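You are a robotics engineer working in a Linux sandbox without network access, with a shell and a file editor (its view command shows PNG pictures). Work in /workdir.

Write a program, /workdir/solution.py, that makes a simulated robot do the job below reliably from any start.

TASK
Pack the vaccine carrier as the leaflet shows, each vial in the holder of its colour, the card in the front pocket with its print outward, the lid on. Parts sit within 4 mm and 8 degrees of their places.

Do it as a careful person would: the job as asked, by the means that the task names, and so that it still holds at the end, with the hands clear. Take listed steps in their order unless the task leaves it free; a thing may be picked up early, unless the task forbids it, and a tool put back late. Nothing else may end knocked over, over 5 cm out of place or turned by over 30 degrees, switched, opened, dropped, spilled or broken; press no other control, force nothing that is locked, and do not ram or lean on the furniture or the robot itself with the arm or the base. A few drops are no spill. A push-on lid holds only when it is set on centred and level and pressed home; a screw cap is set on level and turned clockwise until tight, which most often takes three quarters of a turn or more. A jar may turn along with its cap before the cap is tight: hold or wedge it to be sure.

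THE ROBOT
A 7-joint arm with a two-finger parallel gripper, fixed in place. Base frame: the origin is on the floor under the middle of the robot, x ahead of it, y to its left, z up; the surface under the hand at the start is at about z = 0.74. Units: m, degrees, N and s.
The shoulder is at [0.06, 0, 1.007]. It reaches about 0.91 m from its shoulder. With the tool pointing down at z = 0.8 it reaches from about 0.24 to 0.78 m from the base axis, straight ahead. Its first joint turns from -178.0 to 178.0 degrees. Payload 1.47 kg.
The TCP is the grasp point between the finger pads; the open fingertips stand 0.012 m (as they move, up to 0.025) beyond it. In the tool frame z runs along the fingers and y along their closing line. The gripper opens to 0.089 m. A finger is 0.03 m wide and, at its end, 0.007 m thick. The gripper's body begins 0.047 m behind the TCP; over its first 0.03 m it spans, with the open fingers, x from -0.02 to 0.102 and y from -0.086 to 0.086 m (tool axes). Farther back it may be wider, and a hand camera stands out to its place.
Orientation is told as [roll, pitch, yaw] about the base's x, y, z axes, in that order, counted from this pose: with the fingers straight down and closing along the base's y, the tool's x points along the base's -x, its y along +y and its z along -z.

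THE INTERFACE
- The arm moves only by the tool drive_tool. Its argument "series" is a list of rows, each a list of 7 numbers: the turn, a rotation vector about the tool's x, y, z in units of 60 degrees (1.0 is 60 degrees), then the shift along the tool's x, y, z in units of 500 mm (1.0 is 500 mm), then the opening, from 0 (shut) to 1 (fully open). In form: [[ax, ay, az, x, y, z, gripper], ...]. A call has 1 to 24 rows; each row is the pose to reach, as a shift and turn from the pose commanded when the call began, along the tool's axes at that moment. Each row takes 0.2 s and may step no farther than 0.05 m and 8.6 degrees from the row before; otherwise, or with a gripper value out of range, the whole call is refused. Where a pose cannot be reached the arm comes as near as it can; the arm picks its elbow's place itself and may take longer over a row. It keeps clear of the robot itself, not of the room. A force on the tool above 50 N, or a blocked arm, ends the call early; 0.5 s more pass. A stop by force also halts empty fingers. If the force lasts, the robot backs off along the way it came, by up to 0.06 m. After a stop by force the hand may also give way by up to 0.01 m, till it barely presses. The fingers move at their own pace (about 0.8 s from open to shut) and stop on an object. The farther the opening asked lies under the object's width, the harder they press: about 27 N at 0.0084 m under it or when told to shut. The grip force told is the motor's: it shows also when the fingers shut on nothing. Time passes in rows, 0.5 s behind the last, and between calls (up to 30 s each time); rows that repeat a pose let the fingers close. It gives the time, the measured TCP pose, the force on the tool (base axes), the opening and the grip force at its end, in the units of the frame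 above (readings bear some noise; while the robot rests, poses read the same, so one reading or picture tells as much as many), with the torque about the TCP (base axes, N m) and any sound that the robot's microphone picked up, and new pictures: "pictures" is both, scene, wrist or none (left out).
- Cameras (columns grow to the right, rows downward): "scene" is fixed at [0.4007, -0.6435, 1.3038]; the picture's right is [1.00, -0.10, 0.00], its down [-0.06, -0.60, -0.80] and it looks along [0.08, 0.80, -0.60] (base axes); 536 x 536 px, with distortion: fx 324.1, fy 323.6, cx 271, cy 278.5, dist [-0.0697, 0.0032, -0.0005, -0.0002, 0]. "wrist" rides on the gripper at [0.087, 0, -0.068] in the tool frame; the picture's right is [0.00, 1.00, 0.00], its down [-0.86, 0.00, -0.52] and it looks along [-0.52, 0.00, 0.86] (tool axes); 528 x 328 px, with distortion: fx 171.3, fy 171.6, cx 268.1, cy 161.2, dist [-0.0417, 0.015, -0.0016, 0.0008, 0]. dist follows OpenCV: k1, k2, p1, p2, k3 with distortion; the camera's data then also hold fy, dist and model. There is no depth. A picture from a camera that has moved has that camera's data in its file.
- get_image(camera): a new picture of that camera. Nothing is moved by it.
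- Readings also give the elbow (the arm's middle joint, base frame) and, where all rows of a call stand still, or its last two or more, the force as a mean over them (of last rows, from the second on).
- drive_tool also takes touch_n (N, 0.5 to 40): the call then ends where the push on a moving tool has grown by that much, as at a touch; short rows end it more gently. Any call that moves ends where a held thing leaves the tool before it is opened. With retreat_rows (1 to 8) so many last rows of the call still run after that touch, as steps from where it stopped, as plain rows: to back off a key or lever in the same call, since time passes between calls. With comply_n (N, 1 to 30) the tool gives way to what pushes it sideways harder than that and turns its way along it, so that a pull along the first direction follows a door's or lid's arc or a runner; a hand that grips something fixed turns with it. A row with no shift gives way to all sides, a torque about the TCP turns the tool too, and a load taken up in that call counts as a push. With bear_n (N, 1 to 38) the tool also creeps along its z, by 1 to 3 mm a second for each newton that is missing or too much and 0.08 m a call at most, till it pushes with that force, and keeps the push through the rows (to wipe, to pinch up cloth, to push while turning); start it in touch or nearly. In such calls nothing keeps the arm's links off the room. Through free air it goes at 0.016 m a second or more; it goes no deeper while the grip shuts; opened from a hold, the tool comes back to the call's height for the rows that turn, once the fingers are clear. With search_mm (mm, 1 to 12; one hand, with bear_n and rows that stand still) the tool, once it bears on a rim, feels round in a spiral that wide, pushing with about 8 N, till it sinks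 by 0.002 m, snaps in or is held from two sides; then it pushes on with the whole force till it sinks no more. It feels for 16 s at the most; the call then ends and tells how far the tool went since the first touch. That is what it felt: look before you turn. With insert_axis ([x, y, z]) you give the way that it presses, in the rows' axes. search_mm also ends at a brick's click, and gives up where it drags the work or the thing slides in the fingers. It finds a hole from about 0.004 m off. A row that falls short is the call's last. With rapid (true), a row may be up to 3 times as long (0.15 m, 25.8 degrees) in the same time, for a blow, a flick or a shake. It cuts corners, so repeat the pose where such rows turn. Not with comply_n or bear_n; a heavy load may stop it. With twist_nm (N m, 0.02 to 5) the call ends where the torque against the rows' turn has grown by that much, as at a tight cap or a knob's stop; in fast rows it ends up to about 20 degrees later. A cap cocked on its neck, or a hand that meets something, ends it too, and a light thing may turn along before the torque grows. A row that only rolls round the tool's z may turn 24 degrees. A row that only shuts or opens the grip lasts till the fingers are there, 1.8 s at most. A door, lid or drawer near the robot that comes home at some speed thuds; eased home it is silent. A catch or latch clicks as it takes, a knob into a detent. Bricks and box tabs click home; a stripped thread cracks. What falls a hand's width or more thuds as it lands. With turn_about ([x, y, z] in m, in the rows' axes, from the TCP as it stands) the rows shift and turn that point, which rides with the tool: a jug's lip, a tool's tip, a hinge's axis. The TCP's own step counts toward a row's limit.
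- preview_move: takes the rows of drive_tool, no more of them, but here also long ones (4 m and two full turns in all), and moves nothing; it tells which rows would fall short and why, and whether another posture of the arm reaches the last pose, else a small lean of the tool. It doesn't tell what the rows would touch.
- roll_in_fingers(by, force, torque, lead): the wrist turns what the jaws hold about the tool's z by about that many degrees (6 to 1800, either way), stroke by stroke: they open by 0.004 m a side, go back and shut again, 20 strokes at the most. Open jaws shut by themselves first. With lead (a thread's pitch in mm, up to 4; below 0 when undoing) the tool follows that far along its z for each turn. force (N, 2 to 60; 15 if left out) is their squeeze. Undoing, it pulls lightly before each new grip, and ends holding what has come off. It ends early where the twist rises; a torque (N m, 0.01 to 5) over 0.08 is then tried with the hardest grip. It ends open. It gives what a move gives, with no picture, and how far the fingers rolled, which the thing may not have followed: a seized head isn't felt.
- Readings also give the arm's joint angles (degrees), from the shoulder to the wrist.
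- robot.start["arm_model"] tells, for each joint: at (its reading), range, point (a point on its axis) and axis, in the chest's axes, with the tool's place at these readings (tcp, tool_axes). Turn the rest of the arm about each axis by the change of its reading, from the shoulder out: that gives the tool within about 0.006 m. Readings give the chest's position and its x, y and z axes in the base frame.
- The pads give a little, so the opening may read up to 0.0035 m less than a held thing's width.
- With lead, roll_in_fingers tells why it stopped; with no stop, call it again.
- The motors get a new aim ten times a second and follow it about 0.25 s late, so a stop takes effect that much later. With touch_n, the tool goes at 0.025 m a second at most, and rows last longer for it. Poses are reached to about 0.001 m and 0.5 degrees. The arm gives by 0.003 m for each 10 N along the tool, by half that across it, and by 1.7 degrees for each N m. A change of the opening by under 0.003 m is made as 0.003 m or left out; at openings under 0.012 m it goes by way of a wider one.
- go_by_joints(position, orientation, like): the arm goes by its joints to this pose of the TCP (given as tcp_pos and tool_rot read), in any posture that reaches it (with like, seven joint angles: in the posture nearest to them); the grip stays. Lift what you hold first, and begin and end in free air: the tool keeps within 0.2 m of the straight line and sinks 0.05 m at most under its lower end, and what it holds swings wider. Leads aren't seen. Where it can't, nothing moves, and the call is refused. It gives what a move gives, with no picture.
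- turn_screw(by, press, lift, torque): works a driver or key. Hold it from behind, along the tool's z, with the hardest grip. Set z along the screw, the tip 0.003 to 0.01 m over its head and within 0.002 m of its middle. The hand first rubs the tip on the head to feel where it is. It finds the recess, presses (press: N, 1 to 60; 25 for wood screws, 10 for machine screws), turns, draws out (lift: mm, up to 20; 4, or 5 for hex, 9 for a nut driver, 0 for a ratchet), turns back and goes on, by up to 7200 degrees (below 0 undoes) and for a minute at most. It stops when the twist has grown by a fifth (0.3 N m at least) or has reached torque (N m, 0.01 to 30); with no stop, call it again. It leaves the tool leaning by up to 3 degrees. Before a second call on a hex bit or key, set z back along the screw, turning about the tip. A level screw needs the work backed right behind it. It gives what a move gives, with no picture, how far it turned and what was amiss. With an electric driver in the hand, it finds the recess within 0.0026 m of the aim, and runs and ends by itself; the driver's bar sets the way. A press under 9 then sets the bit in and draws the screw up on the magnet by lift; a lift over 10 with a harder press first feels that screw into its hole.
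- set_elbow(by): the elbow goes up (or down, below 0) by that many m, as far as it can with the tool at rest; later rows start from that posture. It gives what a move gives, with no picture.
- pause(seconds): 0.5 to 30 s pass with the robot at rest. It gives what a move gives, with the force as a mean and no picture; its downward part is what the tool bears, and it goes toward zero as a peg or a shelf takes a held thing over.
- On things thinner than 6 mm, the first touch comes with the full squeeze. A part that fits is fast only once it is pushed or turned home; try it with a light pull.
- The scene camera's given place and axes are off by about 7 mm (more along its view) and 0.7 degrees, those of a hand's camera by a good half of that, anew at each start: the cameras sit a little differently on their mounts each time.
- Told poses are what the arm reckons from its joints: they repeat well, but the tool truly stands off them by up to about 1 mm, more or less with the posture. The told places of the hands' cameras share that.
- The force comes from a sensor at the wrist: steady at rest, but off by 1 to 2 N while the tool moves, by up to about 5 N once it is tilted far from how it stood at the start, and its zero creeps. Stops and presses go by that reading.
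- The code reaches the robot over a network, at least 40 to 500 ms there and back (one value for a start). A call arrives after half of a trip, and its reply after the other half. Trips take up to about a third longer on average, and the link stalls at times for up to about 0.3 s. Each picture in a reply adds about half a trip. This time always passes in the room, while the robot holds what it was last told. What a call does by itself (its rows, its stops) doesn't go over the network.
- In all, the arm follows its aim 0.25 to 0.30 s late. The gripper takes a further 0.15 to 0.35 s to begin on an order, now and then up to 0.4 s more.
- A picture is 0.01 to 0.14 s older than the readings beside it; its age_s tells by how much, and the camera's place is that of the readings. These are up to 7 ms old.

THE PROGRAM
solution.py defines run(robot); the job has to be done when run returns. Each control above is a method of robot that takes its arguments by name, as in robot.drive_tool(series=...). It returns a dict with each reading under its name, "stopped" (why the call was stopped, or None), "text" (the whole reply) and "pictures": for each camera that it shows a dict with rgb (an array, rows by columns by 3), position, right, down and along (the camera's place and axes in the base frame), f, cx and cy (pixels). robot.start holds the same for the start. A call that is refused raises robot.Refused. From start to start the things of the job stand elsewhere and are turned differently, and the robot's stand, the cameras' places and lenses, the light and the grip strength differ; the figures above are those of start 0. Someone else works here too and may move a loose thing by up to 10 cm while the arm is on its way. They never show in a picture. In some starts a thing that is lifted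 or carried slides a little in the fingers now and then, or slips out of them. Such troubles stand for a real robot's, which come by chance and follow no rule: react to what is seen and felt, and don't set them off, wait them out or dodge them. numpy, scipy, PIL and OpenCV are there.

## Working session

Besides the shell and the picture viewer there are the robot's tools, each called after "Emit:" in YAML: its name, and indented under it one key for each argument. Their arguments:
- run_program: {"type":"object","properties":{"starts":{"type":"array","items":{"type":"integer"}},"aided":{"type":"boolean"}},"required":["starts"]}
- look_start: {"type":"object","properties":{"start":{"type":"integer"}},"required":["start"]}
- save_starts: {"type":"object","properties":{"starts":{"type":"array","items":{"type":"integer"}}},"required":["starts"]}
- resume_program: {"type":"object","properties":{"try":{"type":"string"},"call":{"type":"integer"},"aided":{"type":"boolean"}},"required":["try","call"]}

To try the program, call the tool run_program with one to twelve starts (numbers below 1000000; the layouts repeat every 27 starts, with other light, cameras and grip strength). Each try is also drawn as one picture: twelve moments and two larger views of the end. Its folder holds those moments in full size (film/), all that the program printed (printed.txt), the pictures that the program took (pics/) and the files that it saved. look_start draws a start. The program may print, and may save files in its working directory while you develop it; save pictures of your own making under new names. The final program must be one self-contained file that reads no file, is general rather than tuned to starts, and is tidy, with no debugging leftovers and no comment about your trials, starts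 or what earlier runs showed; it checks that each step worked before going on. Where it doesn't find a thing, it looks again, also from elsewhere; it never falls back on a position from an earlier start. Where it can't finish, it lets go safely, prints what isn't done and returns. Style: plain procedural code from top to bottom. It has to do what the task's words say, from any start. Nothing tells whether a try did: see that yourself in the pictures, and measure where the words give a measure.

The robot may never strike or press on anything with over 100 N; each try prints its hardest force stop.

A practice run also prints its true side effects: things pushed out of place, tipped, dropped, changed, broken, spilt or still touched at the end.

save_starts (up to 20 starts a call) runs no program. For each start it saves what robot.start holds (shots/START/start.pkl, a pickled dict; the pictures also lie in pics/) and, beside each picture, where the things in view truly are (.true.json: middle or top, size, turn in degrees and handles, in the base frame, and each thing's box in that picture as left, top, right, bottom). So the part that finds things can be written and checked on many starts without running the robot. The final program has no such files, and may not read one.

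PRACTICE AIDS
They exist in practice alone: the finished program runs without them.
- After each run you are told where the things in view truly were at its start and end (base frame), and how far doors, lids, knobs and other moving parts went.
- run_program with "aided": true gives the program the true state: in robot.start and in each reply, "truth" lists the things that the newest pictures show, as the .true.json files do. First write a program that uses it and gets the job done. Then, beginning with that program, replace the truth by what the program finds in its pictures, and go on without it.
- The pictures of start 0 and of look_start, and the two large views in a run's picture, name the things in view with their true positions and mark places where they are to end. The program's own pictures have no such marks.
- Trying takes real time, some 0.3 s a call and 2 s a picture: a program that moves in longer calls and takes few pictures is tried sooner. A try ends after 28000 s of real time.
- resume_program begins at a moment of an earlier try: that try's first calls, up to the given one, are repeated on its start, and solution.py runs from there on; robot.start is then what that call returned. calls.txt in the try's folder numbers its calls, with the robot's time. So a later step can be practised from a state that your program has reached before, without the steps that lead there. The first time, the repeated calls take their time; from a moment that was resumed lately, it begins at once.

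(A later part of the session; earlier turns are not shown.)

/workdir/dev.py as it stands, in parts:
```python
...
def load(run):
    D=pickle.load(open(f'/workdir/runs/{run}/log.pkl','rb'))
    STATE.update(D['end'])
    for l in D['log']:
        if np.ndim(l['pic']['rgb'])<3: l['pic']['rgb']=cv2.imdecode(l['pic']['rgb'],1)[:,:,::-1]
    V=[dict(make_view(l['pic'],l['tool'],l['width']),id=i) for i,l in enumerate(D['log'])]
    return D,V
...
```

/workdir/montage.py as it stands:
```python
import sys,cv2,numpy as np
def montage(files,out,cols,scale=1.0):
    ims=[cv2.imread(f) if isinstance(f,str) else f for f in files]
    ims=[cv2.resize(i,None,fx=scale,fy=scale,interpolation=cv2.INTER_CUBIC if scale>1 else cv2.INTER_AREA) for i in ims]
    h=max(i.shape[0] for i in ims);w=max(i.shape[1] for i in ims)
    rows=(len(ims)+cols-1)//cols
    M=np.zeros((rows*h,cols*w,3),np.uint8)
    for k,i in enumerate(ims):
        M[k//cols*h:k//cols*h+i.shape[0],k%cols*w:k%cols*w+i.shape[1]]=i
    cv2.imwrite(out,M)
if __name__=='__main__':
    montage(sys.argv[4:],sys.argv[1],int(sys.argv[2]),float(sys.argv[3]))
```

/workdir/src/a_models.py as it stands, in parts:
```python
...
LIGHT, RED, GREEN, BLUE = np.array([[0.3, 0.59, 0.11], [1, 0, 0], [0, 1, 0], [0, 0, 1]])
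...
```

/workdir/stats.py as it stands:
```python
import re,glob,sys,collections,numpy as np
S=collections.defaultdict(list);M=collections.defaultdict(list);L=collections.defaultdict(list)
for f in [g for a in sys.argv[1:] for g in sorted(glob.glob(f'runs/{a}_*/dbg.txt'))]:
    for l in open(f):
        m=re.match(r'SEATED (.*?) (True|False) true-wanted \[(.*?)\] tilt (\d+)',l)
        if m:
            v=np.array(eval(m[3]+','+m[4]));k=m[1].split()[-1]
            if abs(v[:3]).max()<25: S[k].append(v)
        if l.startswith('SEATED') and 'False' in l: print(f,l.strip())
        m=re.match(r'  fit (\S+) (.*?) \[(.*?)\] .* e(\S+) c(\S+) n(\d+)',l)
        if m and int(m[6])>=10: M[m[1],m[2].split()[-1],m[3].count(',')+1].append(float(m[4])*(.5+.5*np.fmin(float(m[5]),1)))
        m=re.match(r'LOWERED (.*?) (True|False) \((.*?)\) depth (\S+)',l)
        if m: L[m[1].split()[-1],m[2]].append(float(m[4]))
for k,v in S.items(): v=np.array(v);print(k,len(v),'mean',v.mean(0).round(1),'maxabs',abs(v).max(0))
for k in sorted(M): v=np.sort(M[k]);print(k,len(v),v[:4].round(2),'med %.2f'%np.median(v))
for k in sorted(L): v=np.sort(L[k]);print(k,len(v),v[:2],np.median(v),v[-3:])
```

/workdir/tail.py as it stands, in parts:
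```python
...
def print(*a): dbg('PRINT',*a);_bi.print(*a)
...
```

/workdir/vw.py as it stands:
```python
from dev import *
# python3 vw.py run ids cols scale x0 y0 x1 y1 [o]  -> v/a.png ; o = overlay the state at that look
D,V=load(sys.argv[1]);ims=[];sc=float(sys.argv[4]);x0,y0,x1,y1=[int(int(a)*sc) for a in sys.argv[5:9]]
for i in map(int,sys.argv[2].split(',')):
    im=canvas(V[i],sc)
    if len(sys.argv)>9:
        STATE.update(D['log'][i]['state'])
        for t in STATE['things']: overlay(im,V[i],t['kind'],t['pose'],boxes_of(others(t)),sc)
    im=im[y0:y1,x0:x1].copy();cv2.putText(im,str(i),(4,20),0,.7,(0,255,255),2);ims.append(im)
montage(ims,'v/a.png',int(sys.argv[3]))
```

```bash
cd /workdir; grep -n "SOUND" runs/033_*/dbg.txt | cut -c1-220 | head -50; python stats.py 033; grep -n "cover\|foam" runs/033_start73/dbg.txt | grep -v "foam w" | cut -c1-230
```

```text
runs/033_start73/dbg.txt SEATED cover False
holder 22 mean [0.  0.1 0.6 0. ] maxabs [1.9 1.6 1.6 0. ]
vial 88 mean [ 0.1 -0.3 -0.2  0. ] maxabs [1.6 2.8 1.4 0. ]
thermometer 11 mean [-0.3 -0.3  0.4  0. ] maxabs [1.4 1.7 1.4 0. ]
pack 44 mean [ 0.1  0.1 -0.6  0. ] maxabs [1.4 1.8 1.6 0. ]
cover 3 mean [-0.1 -0.4 -0.9  0. ] maxabs [0.6 0.6 1.1 0. ]
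card 2 mean [-0.2  0.5 -1.5  1. ] maxabs [1.3 1.1 1.5 2. ]
lid 4 mean [-0.8 -0.2 -1.5  0. ] maxabs [1.2 0.5 1.5 0. ]
('find_carrier', 'carrier', 6) 22 [0.89 0.9  0.9  0.91] med 0.94
('fit_held', 'cover', 1) 12 [0.67 0.67 0.7  0.7 ] med 0.73
('fit_held', 'holder', 1) 24 [0.79 0.86 0.87 0.87] med 0.94
('fit_held', 'lid', 1) 17 [0.73 0.74 0.78 0.78] med 0.91
('fit_held', 'thermometer', 1) 12 [0.34 0.42 0.46 0.59] med 0.68
('pick', 'card', 1) 11 [0.82 0.84 0.89 0.89] med 0.93
('pick', 'cover', 1) 12 [0.65 0.67 0.7  0.72] med 0.75
('pick', 'holder', 1) 22 [0.87 0.87 0.88 0.93] med 0.96
('pick', 'lid', 1) 13 [0.08 0.91 0.95 0.96] med 0.97
('pick', 'pack', 1) 44 [0.62 0.63 0.65 0.66] med 0.82
('pick', 'thermometer', 1) 11 [0.6  0.64 0.77 0.86] med 0.95
('pick', 'vial', 1) 88 [0.36 0.43 0.45 0.48] med 0.85
('refit', 'card', 1) 11 [0.77 0.77 0.82 0.84] med 0.89
('refit', 'card', 2) 11 [0.8  0.81 0.86 0.89] med 0.91
('refit', 'cover', 1) 12 [0.88 0.91 0.93 0.93] med 0.96
('refit', 'cover', 2) 12 [0.65 0.74 0.77 0.79] med 0.82
('refit', 'holder', 1) 124 [0.65 0.77 0.78 0.8 ] med 0.99
('refit', 'holder', 2) 22 [0.89 0.89 0.93 0.93] med 0.97
('refit', 'lid', 1) 13 [1. 1. 1. 1.] med 1.00
('refit', 'lid', 2) 12 [0.92 0.95 0.96 0.96] med 0.97
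('refit', 'pack', 1) 44 [0.49 0.59 0.6  0.62] med 0.83
('refit', 'pack', 2) 44 [0.53 0.63 0.63 0.65] med 0.83
('refit', 'thermometer', 1) 11 [0.86 0.9  0.98 1.  ] med 1.00
('refit', 'thermometer', 2) 11 [0.69 0.73 0.84 0.88] med 0.89
('refit', 'vial', 1) 88 [0.68 0.7  0.71 0.72] med 0.84
('refit', 'vial', 2) 88 [0.53 0.57 0.61 0.61] med 0.83
('review', 'pack', 1) 1 [0.43] med 0.43
('seated', 'card', 1) 11 [0.81 0.86 0.86 0.89] med 0.92
('seated', 'cover', 1) 12 [0.61 0.9  0.94 0.96] med 0.97
('seated', 'cover', 2) 1 [0.82] med 0.82
('seated', 'cover', 3) 1 [0.81] med 0.81
('seated', 'holder', 1) 22 [0.93 0.95 0.96 0.96] med 0.99
('seated', 'lid', 1) 22 [0.91 0.95 0.95 0.97] med 0.99
('seated', 'pack', 1) 44 [0.78 0.78 0.78 0.78] med 0.90
('seated', 'pack', 2) 1 [0.97] med 0.97
('seated', 'thermometer', 1) 11 [0.7  0.76 0.82 0.84] med 0.91
('seated', 'vial', 1) 88 [0.54 0.56 0.62 0.63] med 0.84
('track_carrier', 'carrier', 1) 400 [0.8  0.8  0.8  0.83] med 1.00
('card', 'False') 2 [19.4 56. ] 37.7 [19.4 56. ]
('card', 'True') 11 [1.9 2.1] 3.8 [ 5.9 10.9 13.6]
('cover', 'True') 12 [14.4 14.6] 14.95 [15.4 15.5 15.6]
('holder', 'False') 1 [11.3] 11.3 [11.3]
('holder', 'True') 22 [1.1 1.1] 1.6 [2.1 2.1 2.2]
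('lid', 'True') 11 [-0.9 -0.7] -0.4 [-0.3 -0.1 -0.1]
('pack', 'True') 44 [-1.5 -1.4] -0.3 [0.4 0.4 6.8]
('thermometer', 'True') 11 [-0.5 -0.3] 1.0 [1.7 3.7 5.1]
('vial', 'True') 88 [-2.7 -2.1] 0.0 [1.9 2.  3.2]
23:  search cover [7, 6] (0.7195 -0.3461 0.7423 y-0.2 t0.0) e0.96 c1.00 n157
340:PLAN cover effort 0.5 [0.714, -0.346, 0.782, 179.841, 15.0, 0.0] [0.678, 0.044, 0.88, 181.83, 15.0, 0.0]
342:  fit refit cover [78] (0.7196 -0.3445 0.7425 y0.1 t0.0) e0.93 c1.00 n80 d [0.0, 1.6, 0.2] [0.0, 0.0, 0.3]
344:  fit pick cover [79] (0.7196 -0.3448 0.7441 y-0.2 t0.0) e0.77 c1.00 n70 d [0.0, -0.3, 1.6] [0.0, 0.0, -0.4]
345:  fit refit cover [78, 79] (0.7195 -0.3447 0.7437 y-0.1 t0.0) e0.84 c1.00 n150 d [-0.1, -0.2, 1.3] [0.0, 0.0, -0.3]
366:PICKED cover 0.0531 1.9 [0.0, 0.1, 0.4]
370:  fit fit_held cover [80] (0.6901 0.0445 0.9022 y1.4 t0.3) e0.67 c1.00 n60 d [7.0, -0.2, 0.8] [-0.1, -0.5, -0.3]
379:LOWERED cover True (0, 0) depth 14.9 [0.0, 0.4, 0.7] (-0.0007 -0.0002 0.1149 y0.0 t0.3)
382:  fit seated cover [81] (0.6902 0.0444 0.8569 y1.7 t6.5) e0.61 c1.00 n71 d [8.0, 0.1, 16.6] [-0.6, -6.5, -0.3]
385:  fit seated cover [81, 82] (0.6937 0.0445 0.8521 y1.5 t15.1) e0.82 c1.00 n152 d [11.8, -0.1, 11.8] [-0.0, -15.1, -0.3]
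388:  fit seated cover [81, 82, 83] (0.6938 0.0447 0.8523 y1.5 t15.2) e0.81 c1.00 n231 d [11.5, -0.0, 12.0] [-0.1, -15.2, -0.3]
389:SEATED cover False 
390:PRINT Setback: the cover is not seen in its place.
391:PLAN cover effort 0.1 [0.68, 0.044, 0.889, 181.526, 25.169, 0.068] [0.679, 0.044, 0.879, 181.848, 10.0, 0.0]
393:  fit refit cover [84] (0.6938 0.0447 0.8525 y1.6 t15.2) e1.00 c1.00 n80 d [0.0, -0.0, 0.2] [-0.0, -0.0, 0.1]
395:  fit pick cover [85] (0.6940 0.0450 0.8533 y1.5 t15.2) e0.82 c1.00 n68 d [0.5, 0.3, 0.7] [-0.0, -0.0, -0.1]
396:  fit refit cover [84, 85] (0.6938 0.0448 0.8528 y1.6 t15.2) e0.93 c1.00 n148 d [0.1, 0.0, 0.3] [-0.0, -0.0, -0.0]
400:PICKED cover 0.0519 2.1 [-0.1, -0.2, 0.3]
404:  fit fit_held cover [86] (0.6820 0.0446 0.9005 y1.7 t0.2) e0.78 c1.00 n58 d [-0.6, 0.1, -1.1] [-0.2, -0.2, -0.1]
413:LOWERED cover True (0, 0) depth 15.0 [-0.1, -0.1, 0.5] (-0.0004 -0.0006 0.1150 y0.1 t0.4)
416:  fit seated cover [87] (0.6824 0.0434 0.8404 y1.9 t0.5) e0.94 c1.00 n70 d [-0.2, -0.7, 0.1] [0.2, -0.5, -0.0]
417:SEATED cover True 
```

```bash
cd /workdir && sed -n 340,420p runs/033_start73/dbg.txt | cut -c1-200; grep -h "fit_held cover" runs/02[89]_*/dbg.txt runs/03*/dbg.txt | cut -c1-150; python vw.py 033_start73 79,80,81,82,86,87 3 1.2 0 0 528 328 o
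```

```text
PLAN cover effort 0.5 [0.714, -0.346, 0.782, 179.841, 15.0, 0.0] [0.678, 0.044, 0.88, 181.83, 15.0, 0.0]
LOOK 78 pick/watch call 391 [0.654, -0.346, 0.905, 179.8, 15.2, 0.0] q [-46, 38, 18, 80, -4, 51, -30]
  fit refit cover [78] (0.7196 -0.3445 0.7425 y0.1 t0.0) e0.93 c1.00 n80 d [0.0, 1.6, 0.2] [0.0, 0.0, 0.3]
LOOK 79 pick call 396 [0.714, -0.344, 0.818, 180.3, 15.0, -0.1] q [-39, 56, 16, 63, -7, 49, -28]
  fit pick cover [79] (0.7196 -0.3448 0.7441 y-0.2 t0.0) e0.77 c1.00 n70 d [0.0, -0.3, 1.6] [0.0, 0.0, -0.4]
  fit refit cover [78, 79] (0.7195 -0.3447 0.7437 y-0.1 t0.0) e0.84 c1.00 n150 d [-0.1, -0.2, 1.3] [0.0, 0.0, -0.3]
  drive 398 {'touch_n': 4} t 766.4 stop  err 0.0007 [0.7144, -0.3444, 0.7843] F [-0.3, 0.5, 0.5] w 0.0732 
  drive 400 {} t 770.0 stop stopped in row 4: the held thing left the tool; the commande err 0.0016 [0.7149, -0.3439, 0.7838] F [-0.1, -0.1, 0.6] w 0.06 
  drive 401 {} t 772.3 stop stopped in row 8: the held thing left the tool; the commande err 0.0007 [0.715, -0.3446, 0.784] F [-0.6, 0.2, 1.6] w 0.0579 
  drive 402 {} t 774.5 stop stopped in row 8: the held thing left the tool; the commande err 0.0005 [0.7151, -0.3451, 0.7842] F [-0.4, 0.4, 1.3] w 0.0576 
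  drive 403 {} t 776.5 stop stopped in row 8: the held thing left the tool; the commande err 0.0007 [0.7152, -0.3455, 0.7848] F [-0.1, 0.4, 0.6] w 0.0579 
  drive 404 {} t 779.4 stop stopped in row 8: the held thing left the tool; the commande err 0.0006 [0.7151, -0.3458, 0.7843] F [-0.1, 0.2, 0.6] w 0.0564 
  drive 405 {} t 781.3 stop stopped in row 8: the held thing left the tool; the commande err 0.0007 [0.7153, -0.346, 0.7837] F [0.1, 0.1, 0.9] w 0.0579 
  drive 406 {} t 783.1 stop stopped in row 7: the held thing left the tool; the commande err 0.0004 [0.7151, -0.3459, 0.784] F [-0.2, 0.2, 1.1] w 0.0549 
  drive 407 {} t 784.8 stop stopped in row 7: the held thing left the tool; the commande err 0.0004 [0.7149, -0.346, 0.7843] F [-0.3, 0.3, 1.0] w 0.0561 
  drive 408 {} t 787.1 stop stopped in row 8: the held thing left the tool; the commande err 0.0004 [0.7145, -0.346, 0.7843] F [-0.1, 0.2, 0.6] w 0.0621 
  drive 410 {} t 792.0 stop stopped in row 8: the held thing left the tool; the commande err 0.0005 [0.7146, -0.3463, 0.7843] F [-0.2, 0.2, 0.4] w 0.06 
  drive 411 {} t 794.4 stop stopped in row 8: the held thing left the tool; the commande err 0.0006 [0.7141, -0.3461, 0.7846] F [-0.1, 0.2, 0.9] w 0.0564 
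  drive 412 {} t 796.5 stop stopped in row 8: the held thing left the tool; the commande err 0.0009 [0.7142, -0.3468, 0.7851] F [-0.1, 0.1, 0.7] w 0.0615 
  drive 414 {} t 801.1 stop stopped in row 7: the held thing left the tool; the commande err 0.0014 [0.7144, -0.3471, 0.7846] F [-0.4, 0.3, 0.5] w 0.0588 
  drive 415 {} t 802.9 stop stopped in row 7: the held thing left the tool; the commande err 0.0006 [0.7139, -0.3472, 0.7842] F [-0.2, -0.1, 0.6] w 0.0555 
  drive 416 {} t 805.3 stop stopped in row 8: the held thing left the tool; the commande err 0.0009 [0.713, -0.3471, 0.784] F [0.0, 0.1, 0.4] w 0.0585 
  drive 417 {} t 807.7 stop stopped in row 8: the held thing left the tool; the commande err 0.0004 [0.7126, -0.3471, 0.7838] F [-0.1, 0.1, 0.7] w 0.0624 
  drive 418 {} t 810.1 stop stopped in row 8: the held thing left the tool; the commande err 0.0005 [0.7122, -0.3469, 0.7835] F [0.1, 0.3, 0.9] w 0.0576 
  drive 419 {} t 811.7 stop stopped in row 6: the held thing left the tool; the commande err 0.0011 [0.7127, -0.3475, 0.7843] F [-0.2, -0.4, 2.8] w 0.0495 
  foam w 0.0531 gf 1.9
PICKED cover 0.0531 1.9 [0.0, 0.1, 0.4]
  foam w 0.0531 gf 2.1
  foam w 0.0531 gf 1.9
LOOK 80 put/line_up call 426 [0.676, 0.044, 0.942, 181.4, 14.4, -1.8] q [-16, 21, 23, 100, -10, 46, 8]
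  fit fit_held cover [80] (0.6901 0.0445 0.9022 y1.4 t0.3) e0.67 c1.00 n60 d [7.0, -0.2, 0.8] [-0.1, -0.5, -0.3]
  fit track_carrier carrier [80] (0.6824 0.0442 0.7403 y1.9 t0.0) e1.00 c1.00 n96 d [-0.5, -0.1, 0.0] [0.0, 0.0, 0.1]
  foam w 0.0531 gf 1.8
  foam w 0.0531 gf 1.7
  foam w 0.0531 gf 1.9
  drive 430 {'touch_n': 3.5} t 833.8 stop  err 0.0003 [0.6754, 0.0433, 0.9039] F [-0.2, 0.1, 0.7] w 0.0528 
  foam w 0.0528 gf 1.6
  drive 431 {'touch_n': 3.5} t 836.4 stop  err 0.0005 [0.6752, 0.0433, 0.8958] F [0.0, 0.4, 0.7] w 0.0528 
  foam w 0.0528 gf 1.8
LOWERED cover True (0, 0) depth 14.9 [0.0, 0.4, 0.7] (-0.0007 -0.0002 0.1149 y0.0 t0.3)
LOOK 81 seated call 435 [0.675, 0.043, 0.937, 181.7, 14.3, -1.5] q [-16, 21, 22, 101, -10, 45, 8]
  fit track_carrier carrier [81] (0.6822 0.0441 0.7403 y1.9 t0.0) e1.00 c1.00 n97 d [-0.2, -0.1, 0.0] [0.0, 0.0, -0.0]
  fit seated cover [81] (0.6902 0.0444 0.8569 y1.7 t6.5) e0.61 c1.00 n71 d [8.0, 0.1, 16.6] [-0.6, -6.5, -0.3]
LOOK 82 seated/watch call 437 [0.668, 0.101, 0.958, 104.1, 9.9, -0.1] q [8, 29, 7, 79, -14, 72, 94]
  fit track_carrier carrier [82] (0.6820 0.0442 0.7403 y1.8 t0.0) e1.00 c0.83 n72 d [-0.2, 0.2, -0.0] [0.0, 0.0, -0.1]
  fit seated cover [81, 82] (0.6937 0.0445 0.8521 y1.5 t15.1) e0.82 c1.00 n152 d [11.8, -0.1, 11.8] [-0.0, -15.1, -0.3]
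LOOK 83 seated/watch call 440 [0.677, -0.014, 0.958, 264.2, 10.1, 0.2] q [-30, 33, 35, 80, -9, 71, -81]
  fit track_carrier carrier [83] (0.6823 0.0444 0.7403 y1.8 t0.0) e1.00 c0.86 n73 d [0.4, 0.1, -0.0] [0.0, 0.0, 0.0]
  fit seated cover [81, 82, 83] (0.6938 0.0447 0.8523 y1.5 t15.2) e0.81 c1.00 n231 d [11.5, -0.0, 12.0] [-0.1, -15.2, -0.3]
SEATED cover False 
PRINT Setback: the cover is not seen in its place.
PLAN cover effort 0.1 [0.68, 0.044, 0.889, 181.526, 25.169, 0.068] [0.679, 0.044, 0.879, 181.848, 10.0, 0.0]
LOOK 84 pick/watch call 442 [0.598, 0.042, 1.001, 181.4, 25.0, -0.1] q [-30, -5, 34, 125, 2, 34, 2]
  fit refit cover [84] (0.6938 0.0447 0.8525 y1.6 t15.2) e1.00 c1.00 n80 d [0.0, -0.0, 0.2] [-0.0, -0.0, 0.1]
LOOK 85 pick call 446 [0.679, 0.044, 0.924, 181.6, 25.2, 0.3] q [-26, 19, 32, 112, -23, 28, 19]
  fit pick cover [85] (0.6940 0.0450 0.8533 y1.5 t15.2) e0.82 c1.00 n68 d [0.5, 0.3, 0.7] [-0.0, -0.0, -0.1]
  fit refit cover [84, 85] (0.6938 0.0448 0.8528 y1.6 t15.2) e0.93 c1.00 n148 d [0.1, 0.0, 0.3] [-0.0, -0.0, -0.0]
  drive 448 {'touch_n': 4} t 867.6 stop  err 0.0011 [0.6805, 0.0436, 0.8889] F [0.1, -0.2, 0.7] w 0.0741 
  drive 450 {} t 872.1 stop stopped in row 8: the held thing left the tool; the commande err 0.0010 [0.6798, 0.0435, 0.8889] F [-0.1, 0.1, 0.8] w 0.0621 
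  foam w 0.0519 gf 2.1
PICKED cover 0.0519 2.1 [-0.1, -0.2, 0.3]
  foam w 0.0519 gf 1.5
  foam w 0.0519 gf 2.4
LOOK 86 put/line_up call 457 [0.679, 0.044, 0.94, 181.6, 10.1, 0.1] q [-22, 26, 32, 94, -18, 54, 13]
  fit fit_held cover [86] (0.6820 0.0446 0.9005 y1.7 t0.2) e0.78 c1.00 n58 d [-0.6, 0.1, -1.1] [-0.2, -0.2, -0.1]
  fit track_carrier carrier [86] (0.6824 0.0442 0.7403 y1.9 t0.0) e1.00 c1.00 n92 d [0.1, -0.2, 0.0] [0.0, 0.0, 0.0]
  foam w 0.0519 gf 2.4
  foam w 0.0519 gf 1.9
  foam w 0.0519 gf 1.9
  drive 461 {'touch_n': 3.5} t 891.8 stop  err 0.0008 [0.6785, 0.0442, 0.9028] F [-0.2, 0.0, 0.6] w 0.0519 
  foam w 0.0519 gf 1.5
  drive 462 {'touch_n': 3.5} t 894.6 stop  err 0.0006 [0.678, 0.0438, 0.894] F [-0.1, -0.1, 0.5] w 0.0519 
  foam w 0.0519 gf 2.2
LOWERED cover True (0, 0) depth 15.0 [-0.1, -0.1, 0.5] (-0.0004 -0.0006 0.1150 y0.1 t0.4)
LOOK 87 seated call 466 [0.678, 0.044, 0.935, 181.9, 9.9, 0.4] q [-21, 26, 31, 94, -18, 54, 13]
  fit track_carrier carrier [87] (0.6826 0.0442 0.7403 y1.9 t0.0) e1.00 c1.00 n99 d [0.2, -0.0, 0.0] [0.0, 0.0, 0.0]
  fit seated cover [87] (0.6824 0.0434 0.8404 y1.9 t0.5) e0.94 c1.00 n70 d [-0.2, -0.7, 0.1] [0.2, -0.5, -0.0]
SEATED cover True 
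PLAN card effort 2.1 [0.565, -0.365, 0.865, 89.206, 0.0, 0.0] [0.552, 0.04, 0.916, 91.92, 0.0, -1.0]
LOOK 88 pick/watch call 468 [0.464, -0.334, 0.997, 89.1, 0.1, -0.2] q [-46, 9, 7, 101, -1, 70, 52]
  fit refit card [88] (0.5648 -0.3651 0.7441 y0.4 t0.0) e0.86 c1.00 n44 d [0.2, -0.1, 1.2] [0.0, 0.0, 1.2]
  fit fit_held cover [111] (0.7267 0.0992 0.9019 y0.3 t0.1) e0.81 c0.88 n59 d [1.4, -0.4, -0.4] [0.1, 0.0, -0.3]
  fit fit_held cover [84] (0.6980 0.0926 0.9017 y0.4 t0.6) e0.78 c1.00 n58 d [0.4, -0.3, 0.2] [-0.1, 0.4, -0.1]
  fit fit_held cover [80] (0.5754 0.1462 0.9015 y1.5 t0.5) e0.90 c0.88 n59 d [0.6, -0.2, 0.1] [-0.1, 0.2, 0.2]
  fit fit_held cover [81] (0.6593 0.0501 0.9003 y-0.3 t0.2) e0.73 c0.88 n59 d [0.2, 0.3, -0.6] [-0.0, 0.1, 0.0]
  fit fit_held cover [90] (0.6101 0.2412 0.8989 y-2.0 t5.5) e0.83 c1.00 n59 d [-0.3, 0.1, -2.7] [0.4, 5.5, -0.3]
  fit fit_held cover [91] (0.6110 0.2405 0.9017 y-1.5 t0.6) e0.82 c1.00 n60 d [0.3, -1.0, 0.4] [-0.6, 0.4, 0.0]
  fit fit_held cover [85] (0.6759 0.0413 0.8993 y-0.8 t0.4) e0.78 c0.88 n58 d [-0.4, 0.7, -1.2] [0.2, 0.5, -0.2]
  fit fit_held cover [85] (0.6550 0.0978 0.9022 y-2.1 t0.6) e0.86 c1.00 n59 d [1.1, 0.2, 0.0] [-0.4, 0.3, 0.7]
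  fit fit_held cover [87] (0.6086 0.1004 0.9019 y0.3 t3.3) e0.54 c1.00 n59 d [-0.2, 0.9, 0.4] [0.3, 3.2, 0.0]
  fit fit_held cover [83] (0.6045 0.0977 0.9030 y2.3 t1.3) e0.51 c0.88 n63 d [0.1, 1.1, 1.2] [0.4, 1.5, -0.1]
  fit fit_held cover [12] (0.7217 -0.2958 0.9046 y0.3 t0.5) e0.81 c0.88 n58 d [-0.3, -1.1, -7.9] [-0.5, 0.0, 0.1]
  fit fit_held cover [25] (0.7195 -0.2975 0.9108 y0.2 t0.9) e0.78 c0.88 n59 d [0.2, -0.0, -0.6] [-0.1, 0.9, -0.1]
  fit fit_held cover [28] (0.7178 -0.2976 0.9114 y-0.7 t0.4) e0.90 c0.88 n59 d [0.5, -0.1, -0.5] [0.1, 0.4, -0.3]
  fit fit_held cover [36] (0.6681 -0.2989 0.9116 y0.4 t0.3) e0.81 c1.00 n59 d [0.2, -0.3, -0.7] [-0.1, 0.3, 0.0]
  fit fit_held cover [39] (0.6663 -0.2981 0.9122 y-0.3 t0.4) e0.83 c1.00 n58 d [0.4, -0.0, 0.3] [0.4, -0.1, -0.7]
  fit fit_held cover [42] (0.6697 -0.2983 0.9116 y0.9 t0.7) e0.85 c1.00 n61 d [0.5, 1.2, -0.2] [-0.0, 0.8, 0.6]
  fit fit_held cover [45] (0.6672 -0.2996 0.9088 y0.3 t0.9) e0.93 c1.00 n59 d [0.2, -0.3, -5.8] [-0.3, 0.9, 0.1]
  fit fit_held cover [53] (0.6709 -0.3008 0.9141 y0.4 t0.3) e0.75 c1.00 n57 d [1.1, -0.6, 0.7] [-0.3, -0.1, 0.1]
  fit fit_held cover [56] (0.6703 -0.3017 0.9055 y0.4 t0.5) e0.92 c1.00 n59 d [-0.2, -0.4, -6.5] [-0.0, 0.5, 0.0]
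  fit fit_held cover [59] (0.6709 -0.3011 0.9140 y0.2 t0.0) e0.64 c1.00 n59 d [0.5, -0.1, -0.0] [-0.0, -0.0, -0.2]
  fit fit_held cover [22] (0.6229 -0.1464 0.9131 y0.1 t0.8) e0.73 c0.88 n56 d [0.9, -0.7, 0.3] [-0.6, 0.6, -0.1]
  fit fit_held cover [25] (0.6235 -0.1461 0.9146 y-0.1 t1.0) e0.68 c0.88 n59 d [1.2, -0.0, 1.1] [-0.1, -0.9, 0.2]
  fit fit_held cover [33] (0.6255 -0.1460 0.9118 y-1.3 t1.2) e0.59 c0.88 n58 d [1.2, 0.0, 0.2] [0.2, -0.9, -0.4]
  fit fit_held cover [41] (0.6259 -0.1462 0.9149 y-1.5 t0.4) e0.86 c0.88 n59 d [0.8, 0.1, 0.4] [0.0, -0.1, -0.4]
  fit fit_held cover [44] (0.6271 -0.1470 0.9145 y-0.5 t1.5) e0.75 c0.88 n57 d [0.7, -0.4, 1.4] [-0.4, -1.6, 0.4]
  fit fit_held cover [52] (0.6303 -0.1480 0.9119 y179.0 t1.1) e0.81 c0.88 n58 d [0.1, -0.0, -0.1] [-0.1, -1.1, 0.3]
  fit fit_held cover [35] (0.7253 0.0985 0.9002 y0.8 t0.7) e0.81 c1.00 n59 d [0.6, -0.4, -1.4] [-0.2, 0.7, 0.1]
  fit fit_held cover [36] (0.7239 0.0992 0.9014 y0.4 t0.3) e0.76 c1.00 n59 d [0.1, 0.0, -0.1] [-0.0, 0.1, 0.1]
  fit fit_held cover [40] (0.7247 0.0988 0.9001 y0.4 t1.1) e0.92 c1.00 n59 d [0.2, -1.1, -1.3] [-0.9, 0.5, -0.1]
  fit fit_held cover [41] (0.7243 0.0996 0.9016 y1.0 t0.0) e0.95 c1.00 n59 d [0.1, -0.1, 0.2] [-0.1, 0.2, 0.1]
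  fit fit_held cover [39] (0.6095 0.2408 0.9001 y-1.7 t1.2) e0.90 c1.00 n58 d [-0.5, -0.1, -0.8] [-0.1, 0.9, -0.1]
  fit fit_held cover [81] (0.6162 0.0442 0.9007 y0.9 t0.6) e0.71 c0.88 n59 d [0.6, 0.1, -0.3] [-0.0, 0.1, 0.2]
  fit fit_held cover [80] (0.5681 0.1971 0.9020 y-1.1 t0.3) e0.78 c0.88 n58 d [0.2, -0.4, -0.7] [-0.4, 0.0, 0.2]
  fit fit_held cover [80] (0.5278 0.0495 0.9025 y3.3 t0.7) e0.78 c0.88 n59 d [0.0, 0.6, -0.1] [0.1, 0.5, 0.0]
  fit fit_held cover [80] (0.6828 0.0503 0.9000 y2.6 t0.8) e0.92 c1.00 n59 d [0.8, -0.0, -0.5] [0.0, 0.5, 0.0]
  fit fit_held cover [82] (0.6465 0.1896 0.9023 y-0.3 t0.1) e0.73 c1.00 n59 d [0.4, -0.1, 0.3] [-0.2, -0.1, 0.1]
  fit fit_held cover [80] (0.7167 0.1463 0.9011 y-1.3 t0.4) e0.90 c1.00 n59 d [0.2, 0.2, -0.5] [0.1, 0.4, -0.0]
  fit fit_held cover [81] (0.6064 0.0944 0.9030 y1.1 t1.5) e0.75 c0.88 n59 d [0.2, -1.3, 1.2] [-0.5, 1.4, 0.0]
  fit fit_held cover [81] (0.5989 0.1561 0.9025 y1.8 t0.1) e0.86 c0.88 n59 d [0.4, 0.4, -0.4] [0.1, -0.2, -0.6]
  fit fit_held cover [80] (0.6954 0.1524 0.9012 y-3.0 t0.5) e0.72 c1.00 n60 d [1.1, 0.0, -0.8] [-0.1, 0.6, -0.1]
  fit fit_held cover [81] (0.6689 0.1002 0.9014 y1.0 t0.5) e0.74 c0.88 n58 d [0.3, 0.3, -1.5] [0.4, 0.5, -0.5]
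  fit fit_held cover [80] (0.6901 0.0445 0.9022 y1.4 t0.3) e0.67 c1.00 n60 d [7.0, -0.2, 0.8] [-0.1, -0.5, -0.3]
  fit fit_held cover [86] (0.6820 0.0446 0.9005 y1.7 t0.2) e0.78 c1.00 n58 d [-0.6, 0.1, -1.1] [-0.2, -0.2, -0.1]
```

View /workdir/v/a.png

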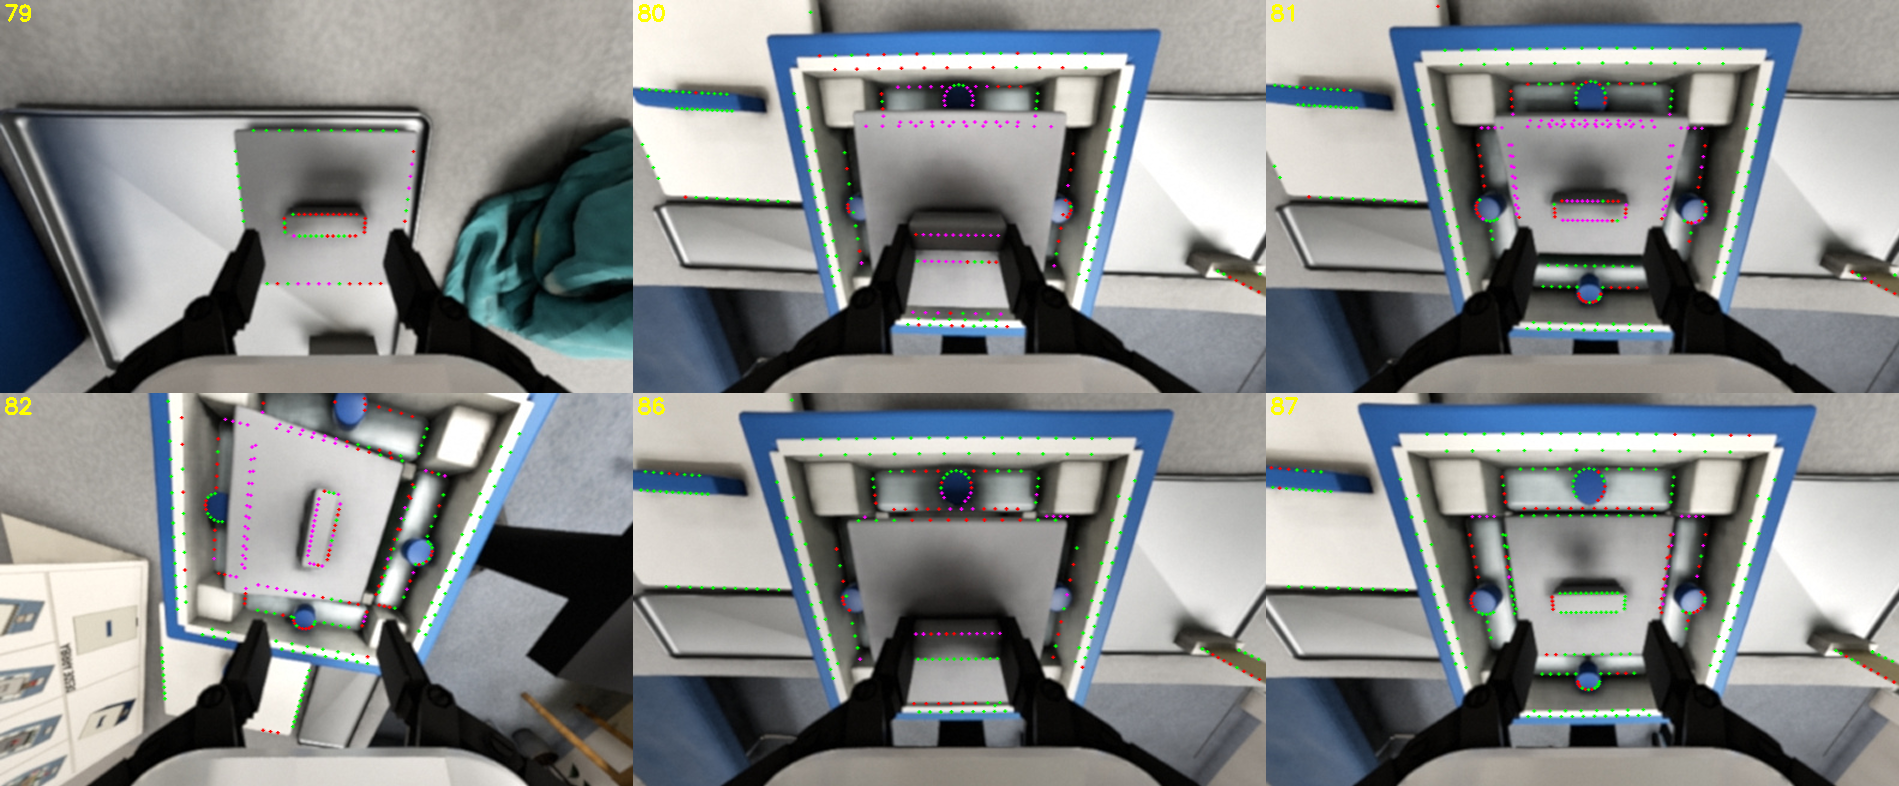

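```bash
cd /workdir && for d in runs/028_* runs/033_*; do echo $d $(grep -c "left the tool" $d/dbg.txt) $(grep "PICKED cover" $d/dbg.txt | cut -c1-30) $(grep "PLAN cover" $d/dbg.txt | cut -c11-70); done; cat exp9.py; grep -n "drive_tool" runs/033_start73/calls.txt | sed -n 318,326p | cut -c1-400
```

```text
runs/028_start134 8 PICKED cover 0.0528 1.6 [0.3, effort 0.2 [0.716, -0.295, 0.783, 180.059, 10.0, 0.0] [0.72 effort 0.2 [0.703, -0.2, 0.783, 181.426, 10.0, 0.0] [0.721, effort 0.2 [0.703, -0.202, 0.783, 181.586, 10.0, 0.0] [0.72 effort 0.2 [0.703, -0.203, 0.783, 181.55, 10.0, 0.0] [0.721 effort 0.2 [0.702, -0.205, 0.783, 182.461, 10.0, 0.0] [0.72
runs/028_start30 0 PICKED cover 0.0524 2.5 [-0.8, effort 0.2 [0.683, -0.293, 0.783, 183.742, 10.0, 0.0] [0.69
runs/028_start31 0 PICKED cover 0.0528 1.7 [-0.2, effort 0.2 [0.566, -0.246, 0.782, 179.936, 10.0, 0.0] [0.57
runs/028_start32 0 PICKED cover 0.0526 2.2 [0.3, effort 0.2 [0.666, -0.347, 0.781, 179.885, 10.0, 0.0] [0.65
runs/028_start33 5 PICKED cover 0.0499 2.4 [0.1, effort 0.2 [0.616, -0.145, 0.783, 179.976, 10.0, 0.0] [0.60 effort 0.2 [0.618, -0.146, 0.783, 179.238, 10.0, 0.0] [0.60 effort 0.2 [0.618, -0.146, 0.783, 178.934, 10.0, 0.0] [0.60
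runs/028_start35 0 PICKED cover 0.0515 3.0 [-0.2, effort 0.2 [0.667, -0.345, 0.782, 179.916, 10.0, 0.0] [0.67 effort 0.2 [0.624, -0.282, 0.782, 180.442, 10.0, 0.0] [0.67
runs/028_start39 0 PICKED cover 0.0529 2.7 [-0.1, effort 0.2 [0.666, -0.295, 0.782, 179.992, 10.0, 0.0] [0.65
runs/028_start41 1 PICKED cover 0.0515 1.0 [0.0, effort 0.2 [0.616, -0.295, 0.782, 180.318, 10.0, 0.0] [0.60
runs/028_start44 0 PICKED cover 0.0528 1.4 [-0.2, effort 0.2 [0.616, -0.295, 0.783, 179.943, 10.0, 0.0] [0.60
runs/033_start54 0 PICKED cover 0.0532 2.1 [-0.8, effort 0.2 [0.616, -0.341, 0.782, 180.077, 10.0, 0.0] [0.61
runs/033_start55 0 PICKED cover 0.0528 2.4 [0.1, effort 0.2 [0.614, -0.194, 0.782, 179.491, 10.0, 0.0] [0.56
runs/033_start56 0 PICKED cover 0.0532 2.1 [0.8, effort 0.3 [0.566, -0.347, 0.783, 180.016, 10.0, 0.0] [0.52
runs/033_start61 0
runs/033_start63 1 PICKED cover 0.0524 1.9 [-0.2, effort 0.5 [0.714, -0.346, 0.782, 179.961, 15.0, 0.0] [0.67
runs/033_start64 0 PICKED cover 0.0532 1.6 [-0.3, effort 0.2 [0.666, -0.195, 0.782, 180.062, 10.0, 0.0] [0.64
runs/033_start65 0 PICKED cover 0.0524 2.7 [-0.1, effort 0.2 [0.715, -0.245, 0.783, 180.001, 10.0, 0.0] [0.71
runs/033_start67 1 PICKED cover 0.0532 2.5 [0.3, effort 0.2 [0.616, -0.297, 0.782, 179.818, 10.0, 0.0] [0.60
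runs/033_start69 0 PICKED cover 0.0527 1.4 [-0.4, effort 0.2 [0.616, -0.248, 0.784, 179.716, 10.0, 0.0] [0.59
runs/033_start70 4 PICKED cover 0.0524 2.0 [-0.9, effort 0.2 [0.717, -0.245, 0.781, 180.3, 10.0, 0.0] [0.69,
runs/033_start72 0 PICKED cover 0.0527 2.2 [-0.2, effort 0.2 [0.667, -0.296, 0.783, 179.952, 10.0, 0.0] [0.66
runs/033_start73 19 PICKED cover 0.0531 1.9 [0.0, PICKED cover 0.0519 2.1 [-0.1, effort 0.5 [0.714, -0.346, 0.782, 179.841, 15.0, 0.0] [0.67 effort 0.1 [0.68, 0.044, 0.889, 181.526, 25.169, 0.068] [0.


def experiment(robot):
    global choose
    begin(robot);persist(find_carrier);persist(survey)
    steps=leaflet_steps();packs=steps[11:15]
    print(persist(pack,*packs[0]))
    c0=choose
    def choose(t,p):
        if 'kind' in p['base'] and t['kind']=='pack' and t['pose'][0,3]>limit: return None
        return c0(t,p)
    limit=min(t['pose'][0,3] for t in loose('pack'))-.02
    for s in packs[1:]: print(persist(pack,*s))
    print(persist(pack,*steps[15]))
    t=next(t for t in STATE['things'] if t['kind']=='cover')
    for k in range(4):
        t['packed']=False;print(persist(pack,*steps[15]))
399:399 766.4 s drive_tool
400:400 768.9 s drive_tool
401:401 770.0 s drive_tool
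402:402 772.3 s drive_tool
403:403 774.5 s drive_tool
404:404 776.5 s drive_tool
405:405 779.4 s drive_tool
406:406 781.3 s drive_tool
407:407 783.1 s drive_tool
```

Emit:
save_starts:
  starts: [1020,1021,1022,1023,1024,1025,1026,1027,1028,1029,1030,1031,1032,1033,1034,1035,1036,1037,1038,1039]

```text
shots/1020: start.pkl, pics/000_scene.true.json, pics/000_wrist.true.json
shots/1021: start.pkl, pics/000_scene.true.json, pics/000_wrist.true.json
shots/1022: start.pkl, pics/000_scene.true.json, pics/000_wrist.true.json
shots/1023: start.pkl, pics/000_scene.true.json, pics/000_wrist.true.json
shots/1024: start.pkl, pics/000_scene.true.json, pics/000_wrist.true.json
shots/1025: start.pkl, pics/000_scene.true.json, pics/000_wrist.true.json
shots/1026: start.pkl, pics/000_scene.true.json, pics/000_wrist.true.json
shots/1027: start.pkl, pics/000_scene.true.json, pics/000_wrist.true.json
shots/1028: start.pkl, pics/000_scene.true.json, pics/000_wrist.true.json
shots/1029: start.pkl, pics/000_scene.true.json, pics/000_wrist.true.json
shots/1030: start.pkl, pics/000_scene.true.json, pics/000_wrist.true.json
shots/1031: start.pkl, pics/000_scene.true.json, pics/000_wrist.true.json
shots/1032: start.pkl, pics/000_scene.true.json, pics/000_wrist.true.json
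shots/1033: start.pkl, pics/000_scene.true.json, pics/000_wrist.true.json
shots/1034: start.pkl, pics/000_scene.true.json, pics/000_wrist.true.json
shots/1035: start.pkl, pics/000_scene.true.json, pics/000_wrist.true.json
shots/1036: start.pkl, pics/000_scene.true.json, pics/000_wrist.true.json
shots/1037: start.pkl, pics/000_scene.true.json, pics/000_wrist.true.json
shots/1038: start.pkl, pics/000_scene.true.json, pics/000_wrist.true.json
shots/1039: start.pkl, pics/000_scene.true.json, pics/000_wrist.true.json
```

Emit:
save_starts:
  starts: [1040,1041,1042,1043,1044,1045,1046,1047,1048,1049,1050,1051,1052,1053,1054,1055,1056,1057,1058,61]

```text
shots/1040: start.pkl, pics/000_scene.true.json, pics/000_wrist.true.json
shots/1041: start.pkl, pics/000_scene.true.json, pics/000_wrist.true.json
shots/1042: start.pkl, pics/000_scene.true.json, pics/000_wrist.true.json
shots/1043: start.pkl, pics/000_scene.true.json, pics/000_wrist.true.json
shots/1044: start.pkl, pics/000_scene.true.json, pics/000_wrist.true.json
shots/1045: start.pkl, pics/000_scene.true.json, pics/000_wrist.true.json
shots/1046: start.pkl, pics/000_scene.true.json, pics/000_wrist.true.json
shots/1047: start.pkl, pics/000_scene.true.json, pics/000_wrist.true.json
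shots/1048: start.pkl, pics/000_scene.true.json, pics/000_wrist.true.json
shots/1049: start.pkl, pics/000_scene.true.json, pics/000_wrist.true.json
shots/1050: start.pkl, pics/000_scene.true.json, pics/000_wrist.true.json
shots/1051: start.pkl, pics/000_scene.true.json, pics/000_wrist.true.json
shots/1052: start.pkl, pics/000_scene.true.json, pics/000_wrist.true.json
shots/1053: start.pkl, pics/000_scene.true.json, pics/000_wrist.true.json
shots/1054: start.pkl, pics/000_scene.true.json, pics/000_wrist.true.json
shots/1055: start.pkl, pics/000_scene.true.json, pics/000_wrist.true.json
shots/1056: start.pkl, pics/000_scene.true.json, pics/000_wrist.true.json
shots/1057: start.pkl, pics/000_scene.true.json, pics/000_wrist.true.json
shots/1058: start.pkl, pics/000_scene.true.json, pics/000_wrist.true.json
shots/61: start.pkl, pics/000_scene.true.json, pics/000_wrist.true.json
```

```bash
cd /workdir && cat > t27.py <<'E'
from dev import *
import os
S=sorted(map(int,os.listdir('shots')));rows=[]
def white(rgb):
    p=cv2.GaussianBlur(rgb,(0,0),1.5).reshape(-1,3);mx,mn=p.max(1),p.min(1)
    p=p[(mn>.65*mx)&(mx<250)];l=p.sum(1)
    w=np.median(p[l>=np.percentile(l,92)],0);return w
ims={}
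for s in S:
    r=pickle.load(open(f'shots/{s}/start.pkl','rb'));rgb=np.asarray(r['pictures']['wrist']['rgb'],np.float32)
    w=white(rgb);g=rgb@np.float32(LIGHT)
    noise=np.median(abs(g-cv2.GaussianBlur(g,(0,0),1.5)));sharp=np.percentile(abs(cv2.Laplacian(cv2.GaussianBlur(g,(0,0),.5),-1)),99.5)
    rows.append((s,w[0]/w[1],w[2]/w[1],w[1],g.mean(),(rgb.max(2)>252).mean(),noise,sharp));ims[s]=rgb
R=np.array(rows);np.set_printoptions(suppress=True,linewidth=200)
pick=[]
for k,n in enumerate(['r/g','b/g','white','mean','clip','noise','sharp'],1):
    o=np.argsort(R[:,k]);print(n,[(int(R[i,0]),round(R[i,k],2)) for i in o[:4]],'med %.2f'%np.median(R[:,k]),[(int(R[i,0]),round(R[i,k],2)) for i in o[-4:]])
    pick+=[int(R[o[0],0]),int(R[o[-1],0])]
pick=list(dict.fromkeys(pick))[:12];out=[]
for s in pick:
    im=np.ascontiguousarray(ims[s].astype(np.uint8)[:,:,::-1]);cv2.putText(im,str(s),(4,20),0,.7,(0,255,255),2);out.append(im)
montage(out,'v/a.png',3)
E
python t27.py | sed 's/np.float64//g'
```

```text
r/g [(1058, (0.88)), (1017, (0.94)), (1013, (0.94)), (1003, (0.94))] med 1.02 [(1018, (1.08)), (61, (1.08)), (1024, (1.08)), (1031, (1.13))]
b/g [(61, (0.88)), (1000, (0.9)), (1031, (0.91)), (1053, (0.92))] med 0.97 [(1013, (1.03)), (1044, (1.03)), (1002, (1.03)), (1058, (1.05))]
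white [(25, (169.58)), (1019, (170.51)), (1022, (171.07)), (20, (172.08))] med 207.89 [(0, (227.83)), (1023, (228.5)), (4, (231.79)), (21, (233.97))]
mean [(1022, (85.39)), (1004, (91.95)), (18, (92.82)), (1011, (94.81))] med 119.11 [(1036, (146.93)), (4, (151.14)), (1001, (152.06)), (21, (155.37))]
clip [(13, (0.0)), (9, (0.0)), (1000, (0.0)), (25, (0.0))] med 0.00 [(1031, (0.05)), (27, (0.05)), (1028, (0.06)), (1024, (0.06))]
noise [(25, (1.1)), (1019, (1.13)), (23, (1.15)), (1006, (1.2))] med 1.70 [(1001, (2.33)), (1028, (2.4)), (1058, (2.4)), (1016, (2.68))]
sharp [(1004, (30.77)), (1005, (32.54)), (23, (33.67)), (1027, (33.77))] med 70.17 [(1016, (120.94)), (16, (120.98)), (28, (123.34)), (1050, (128.12))]
```

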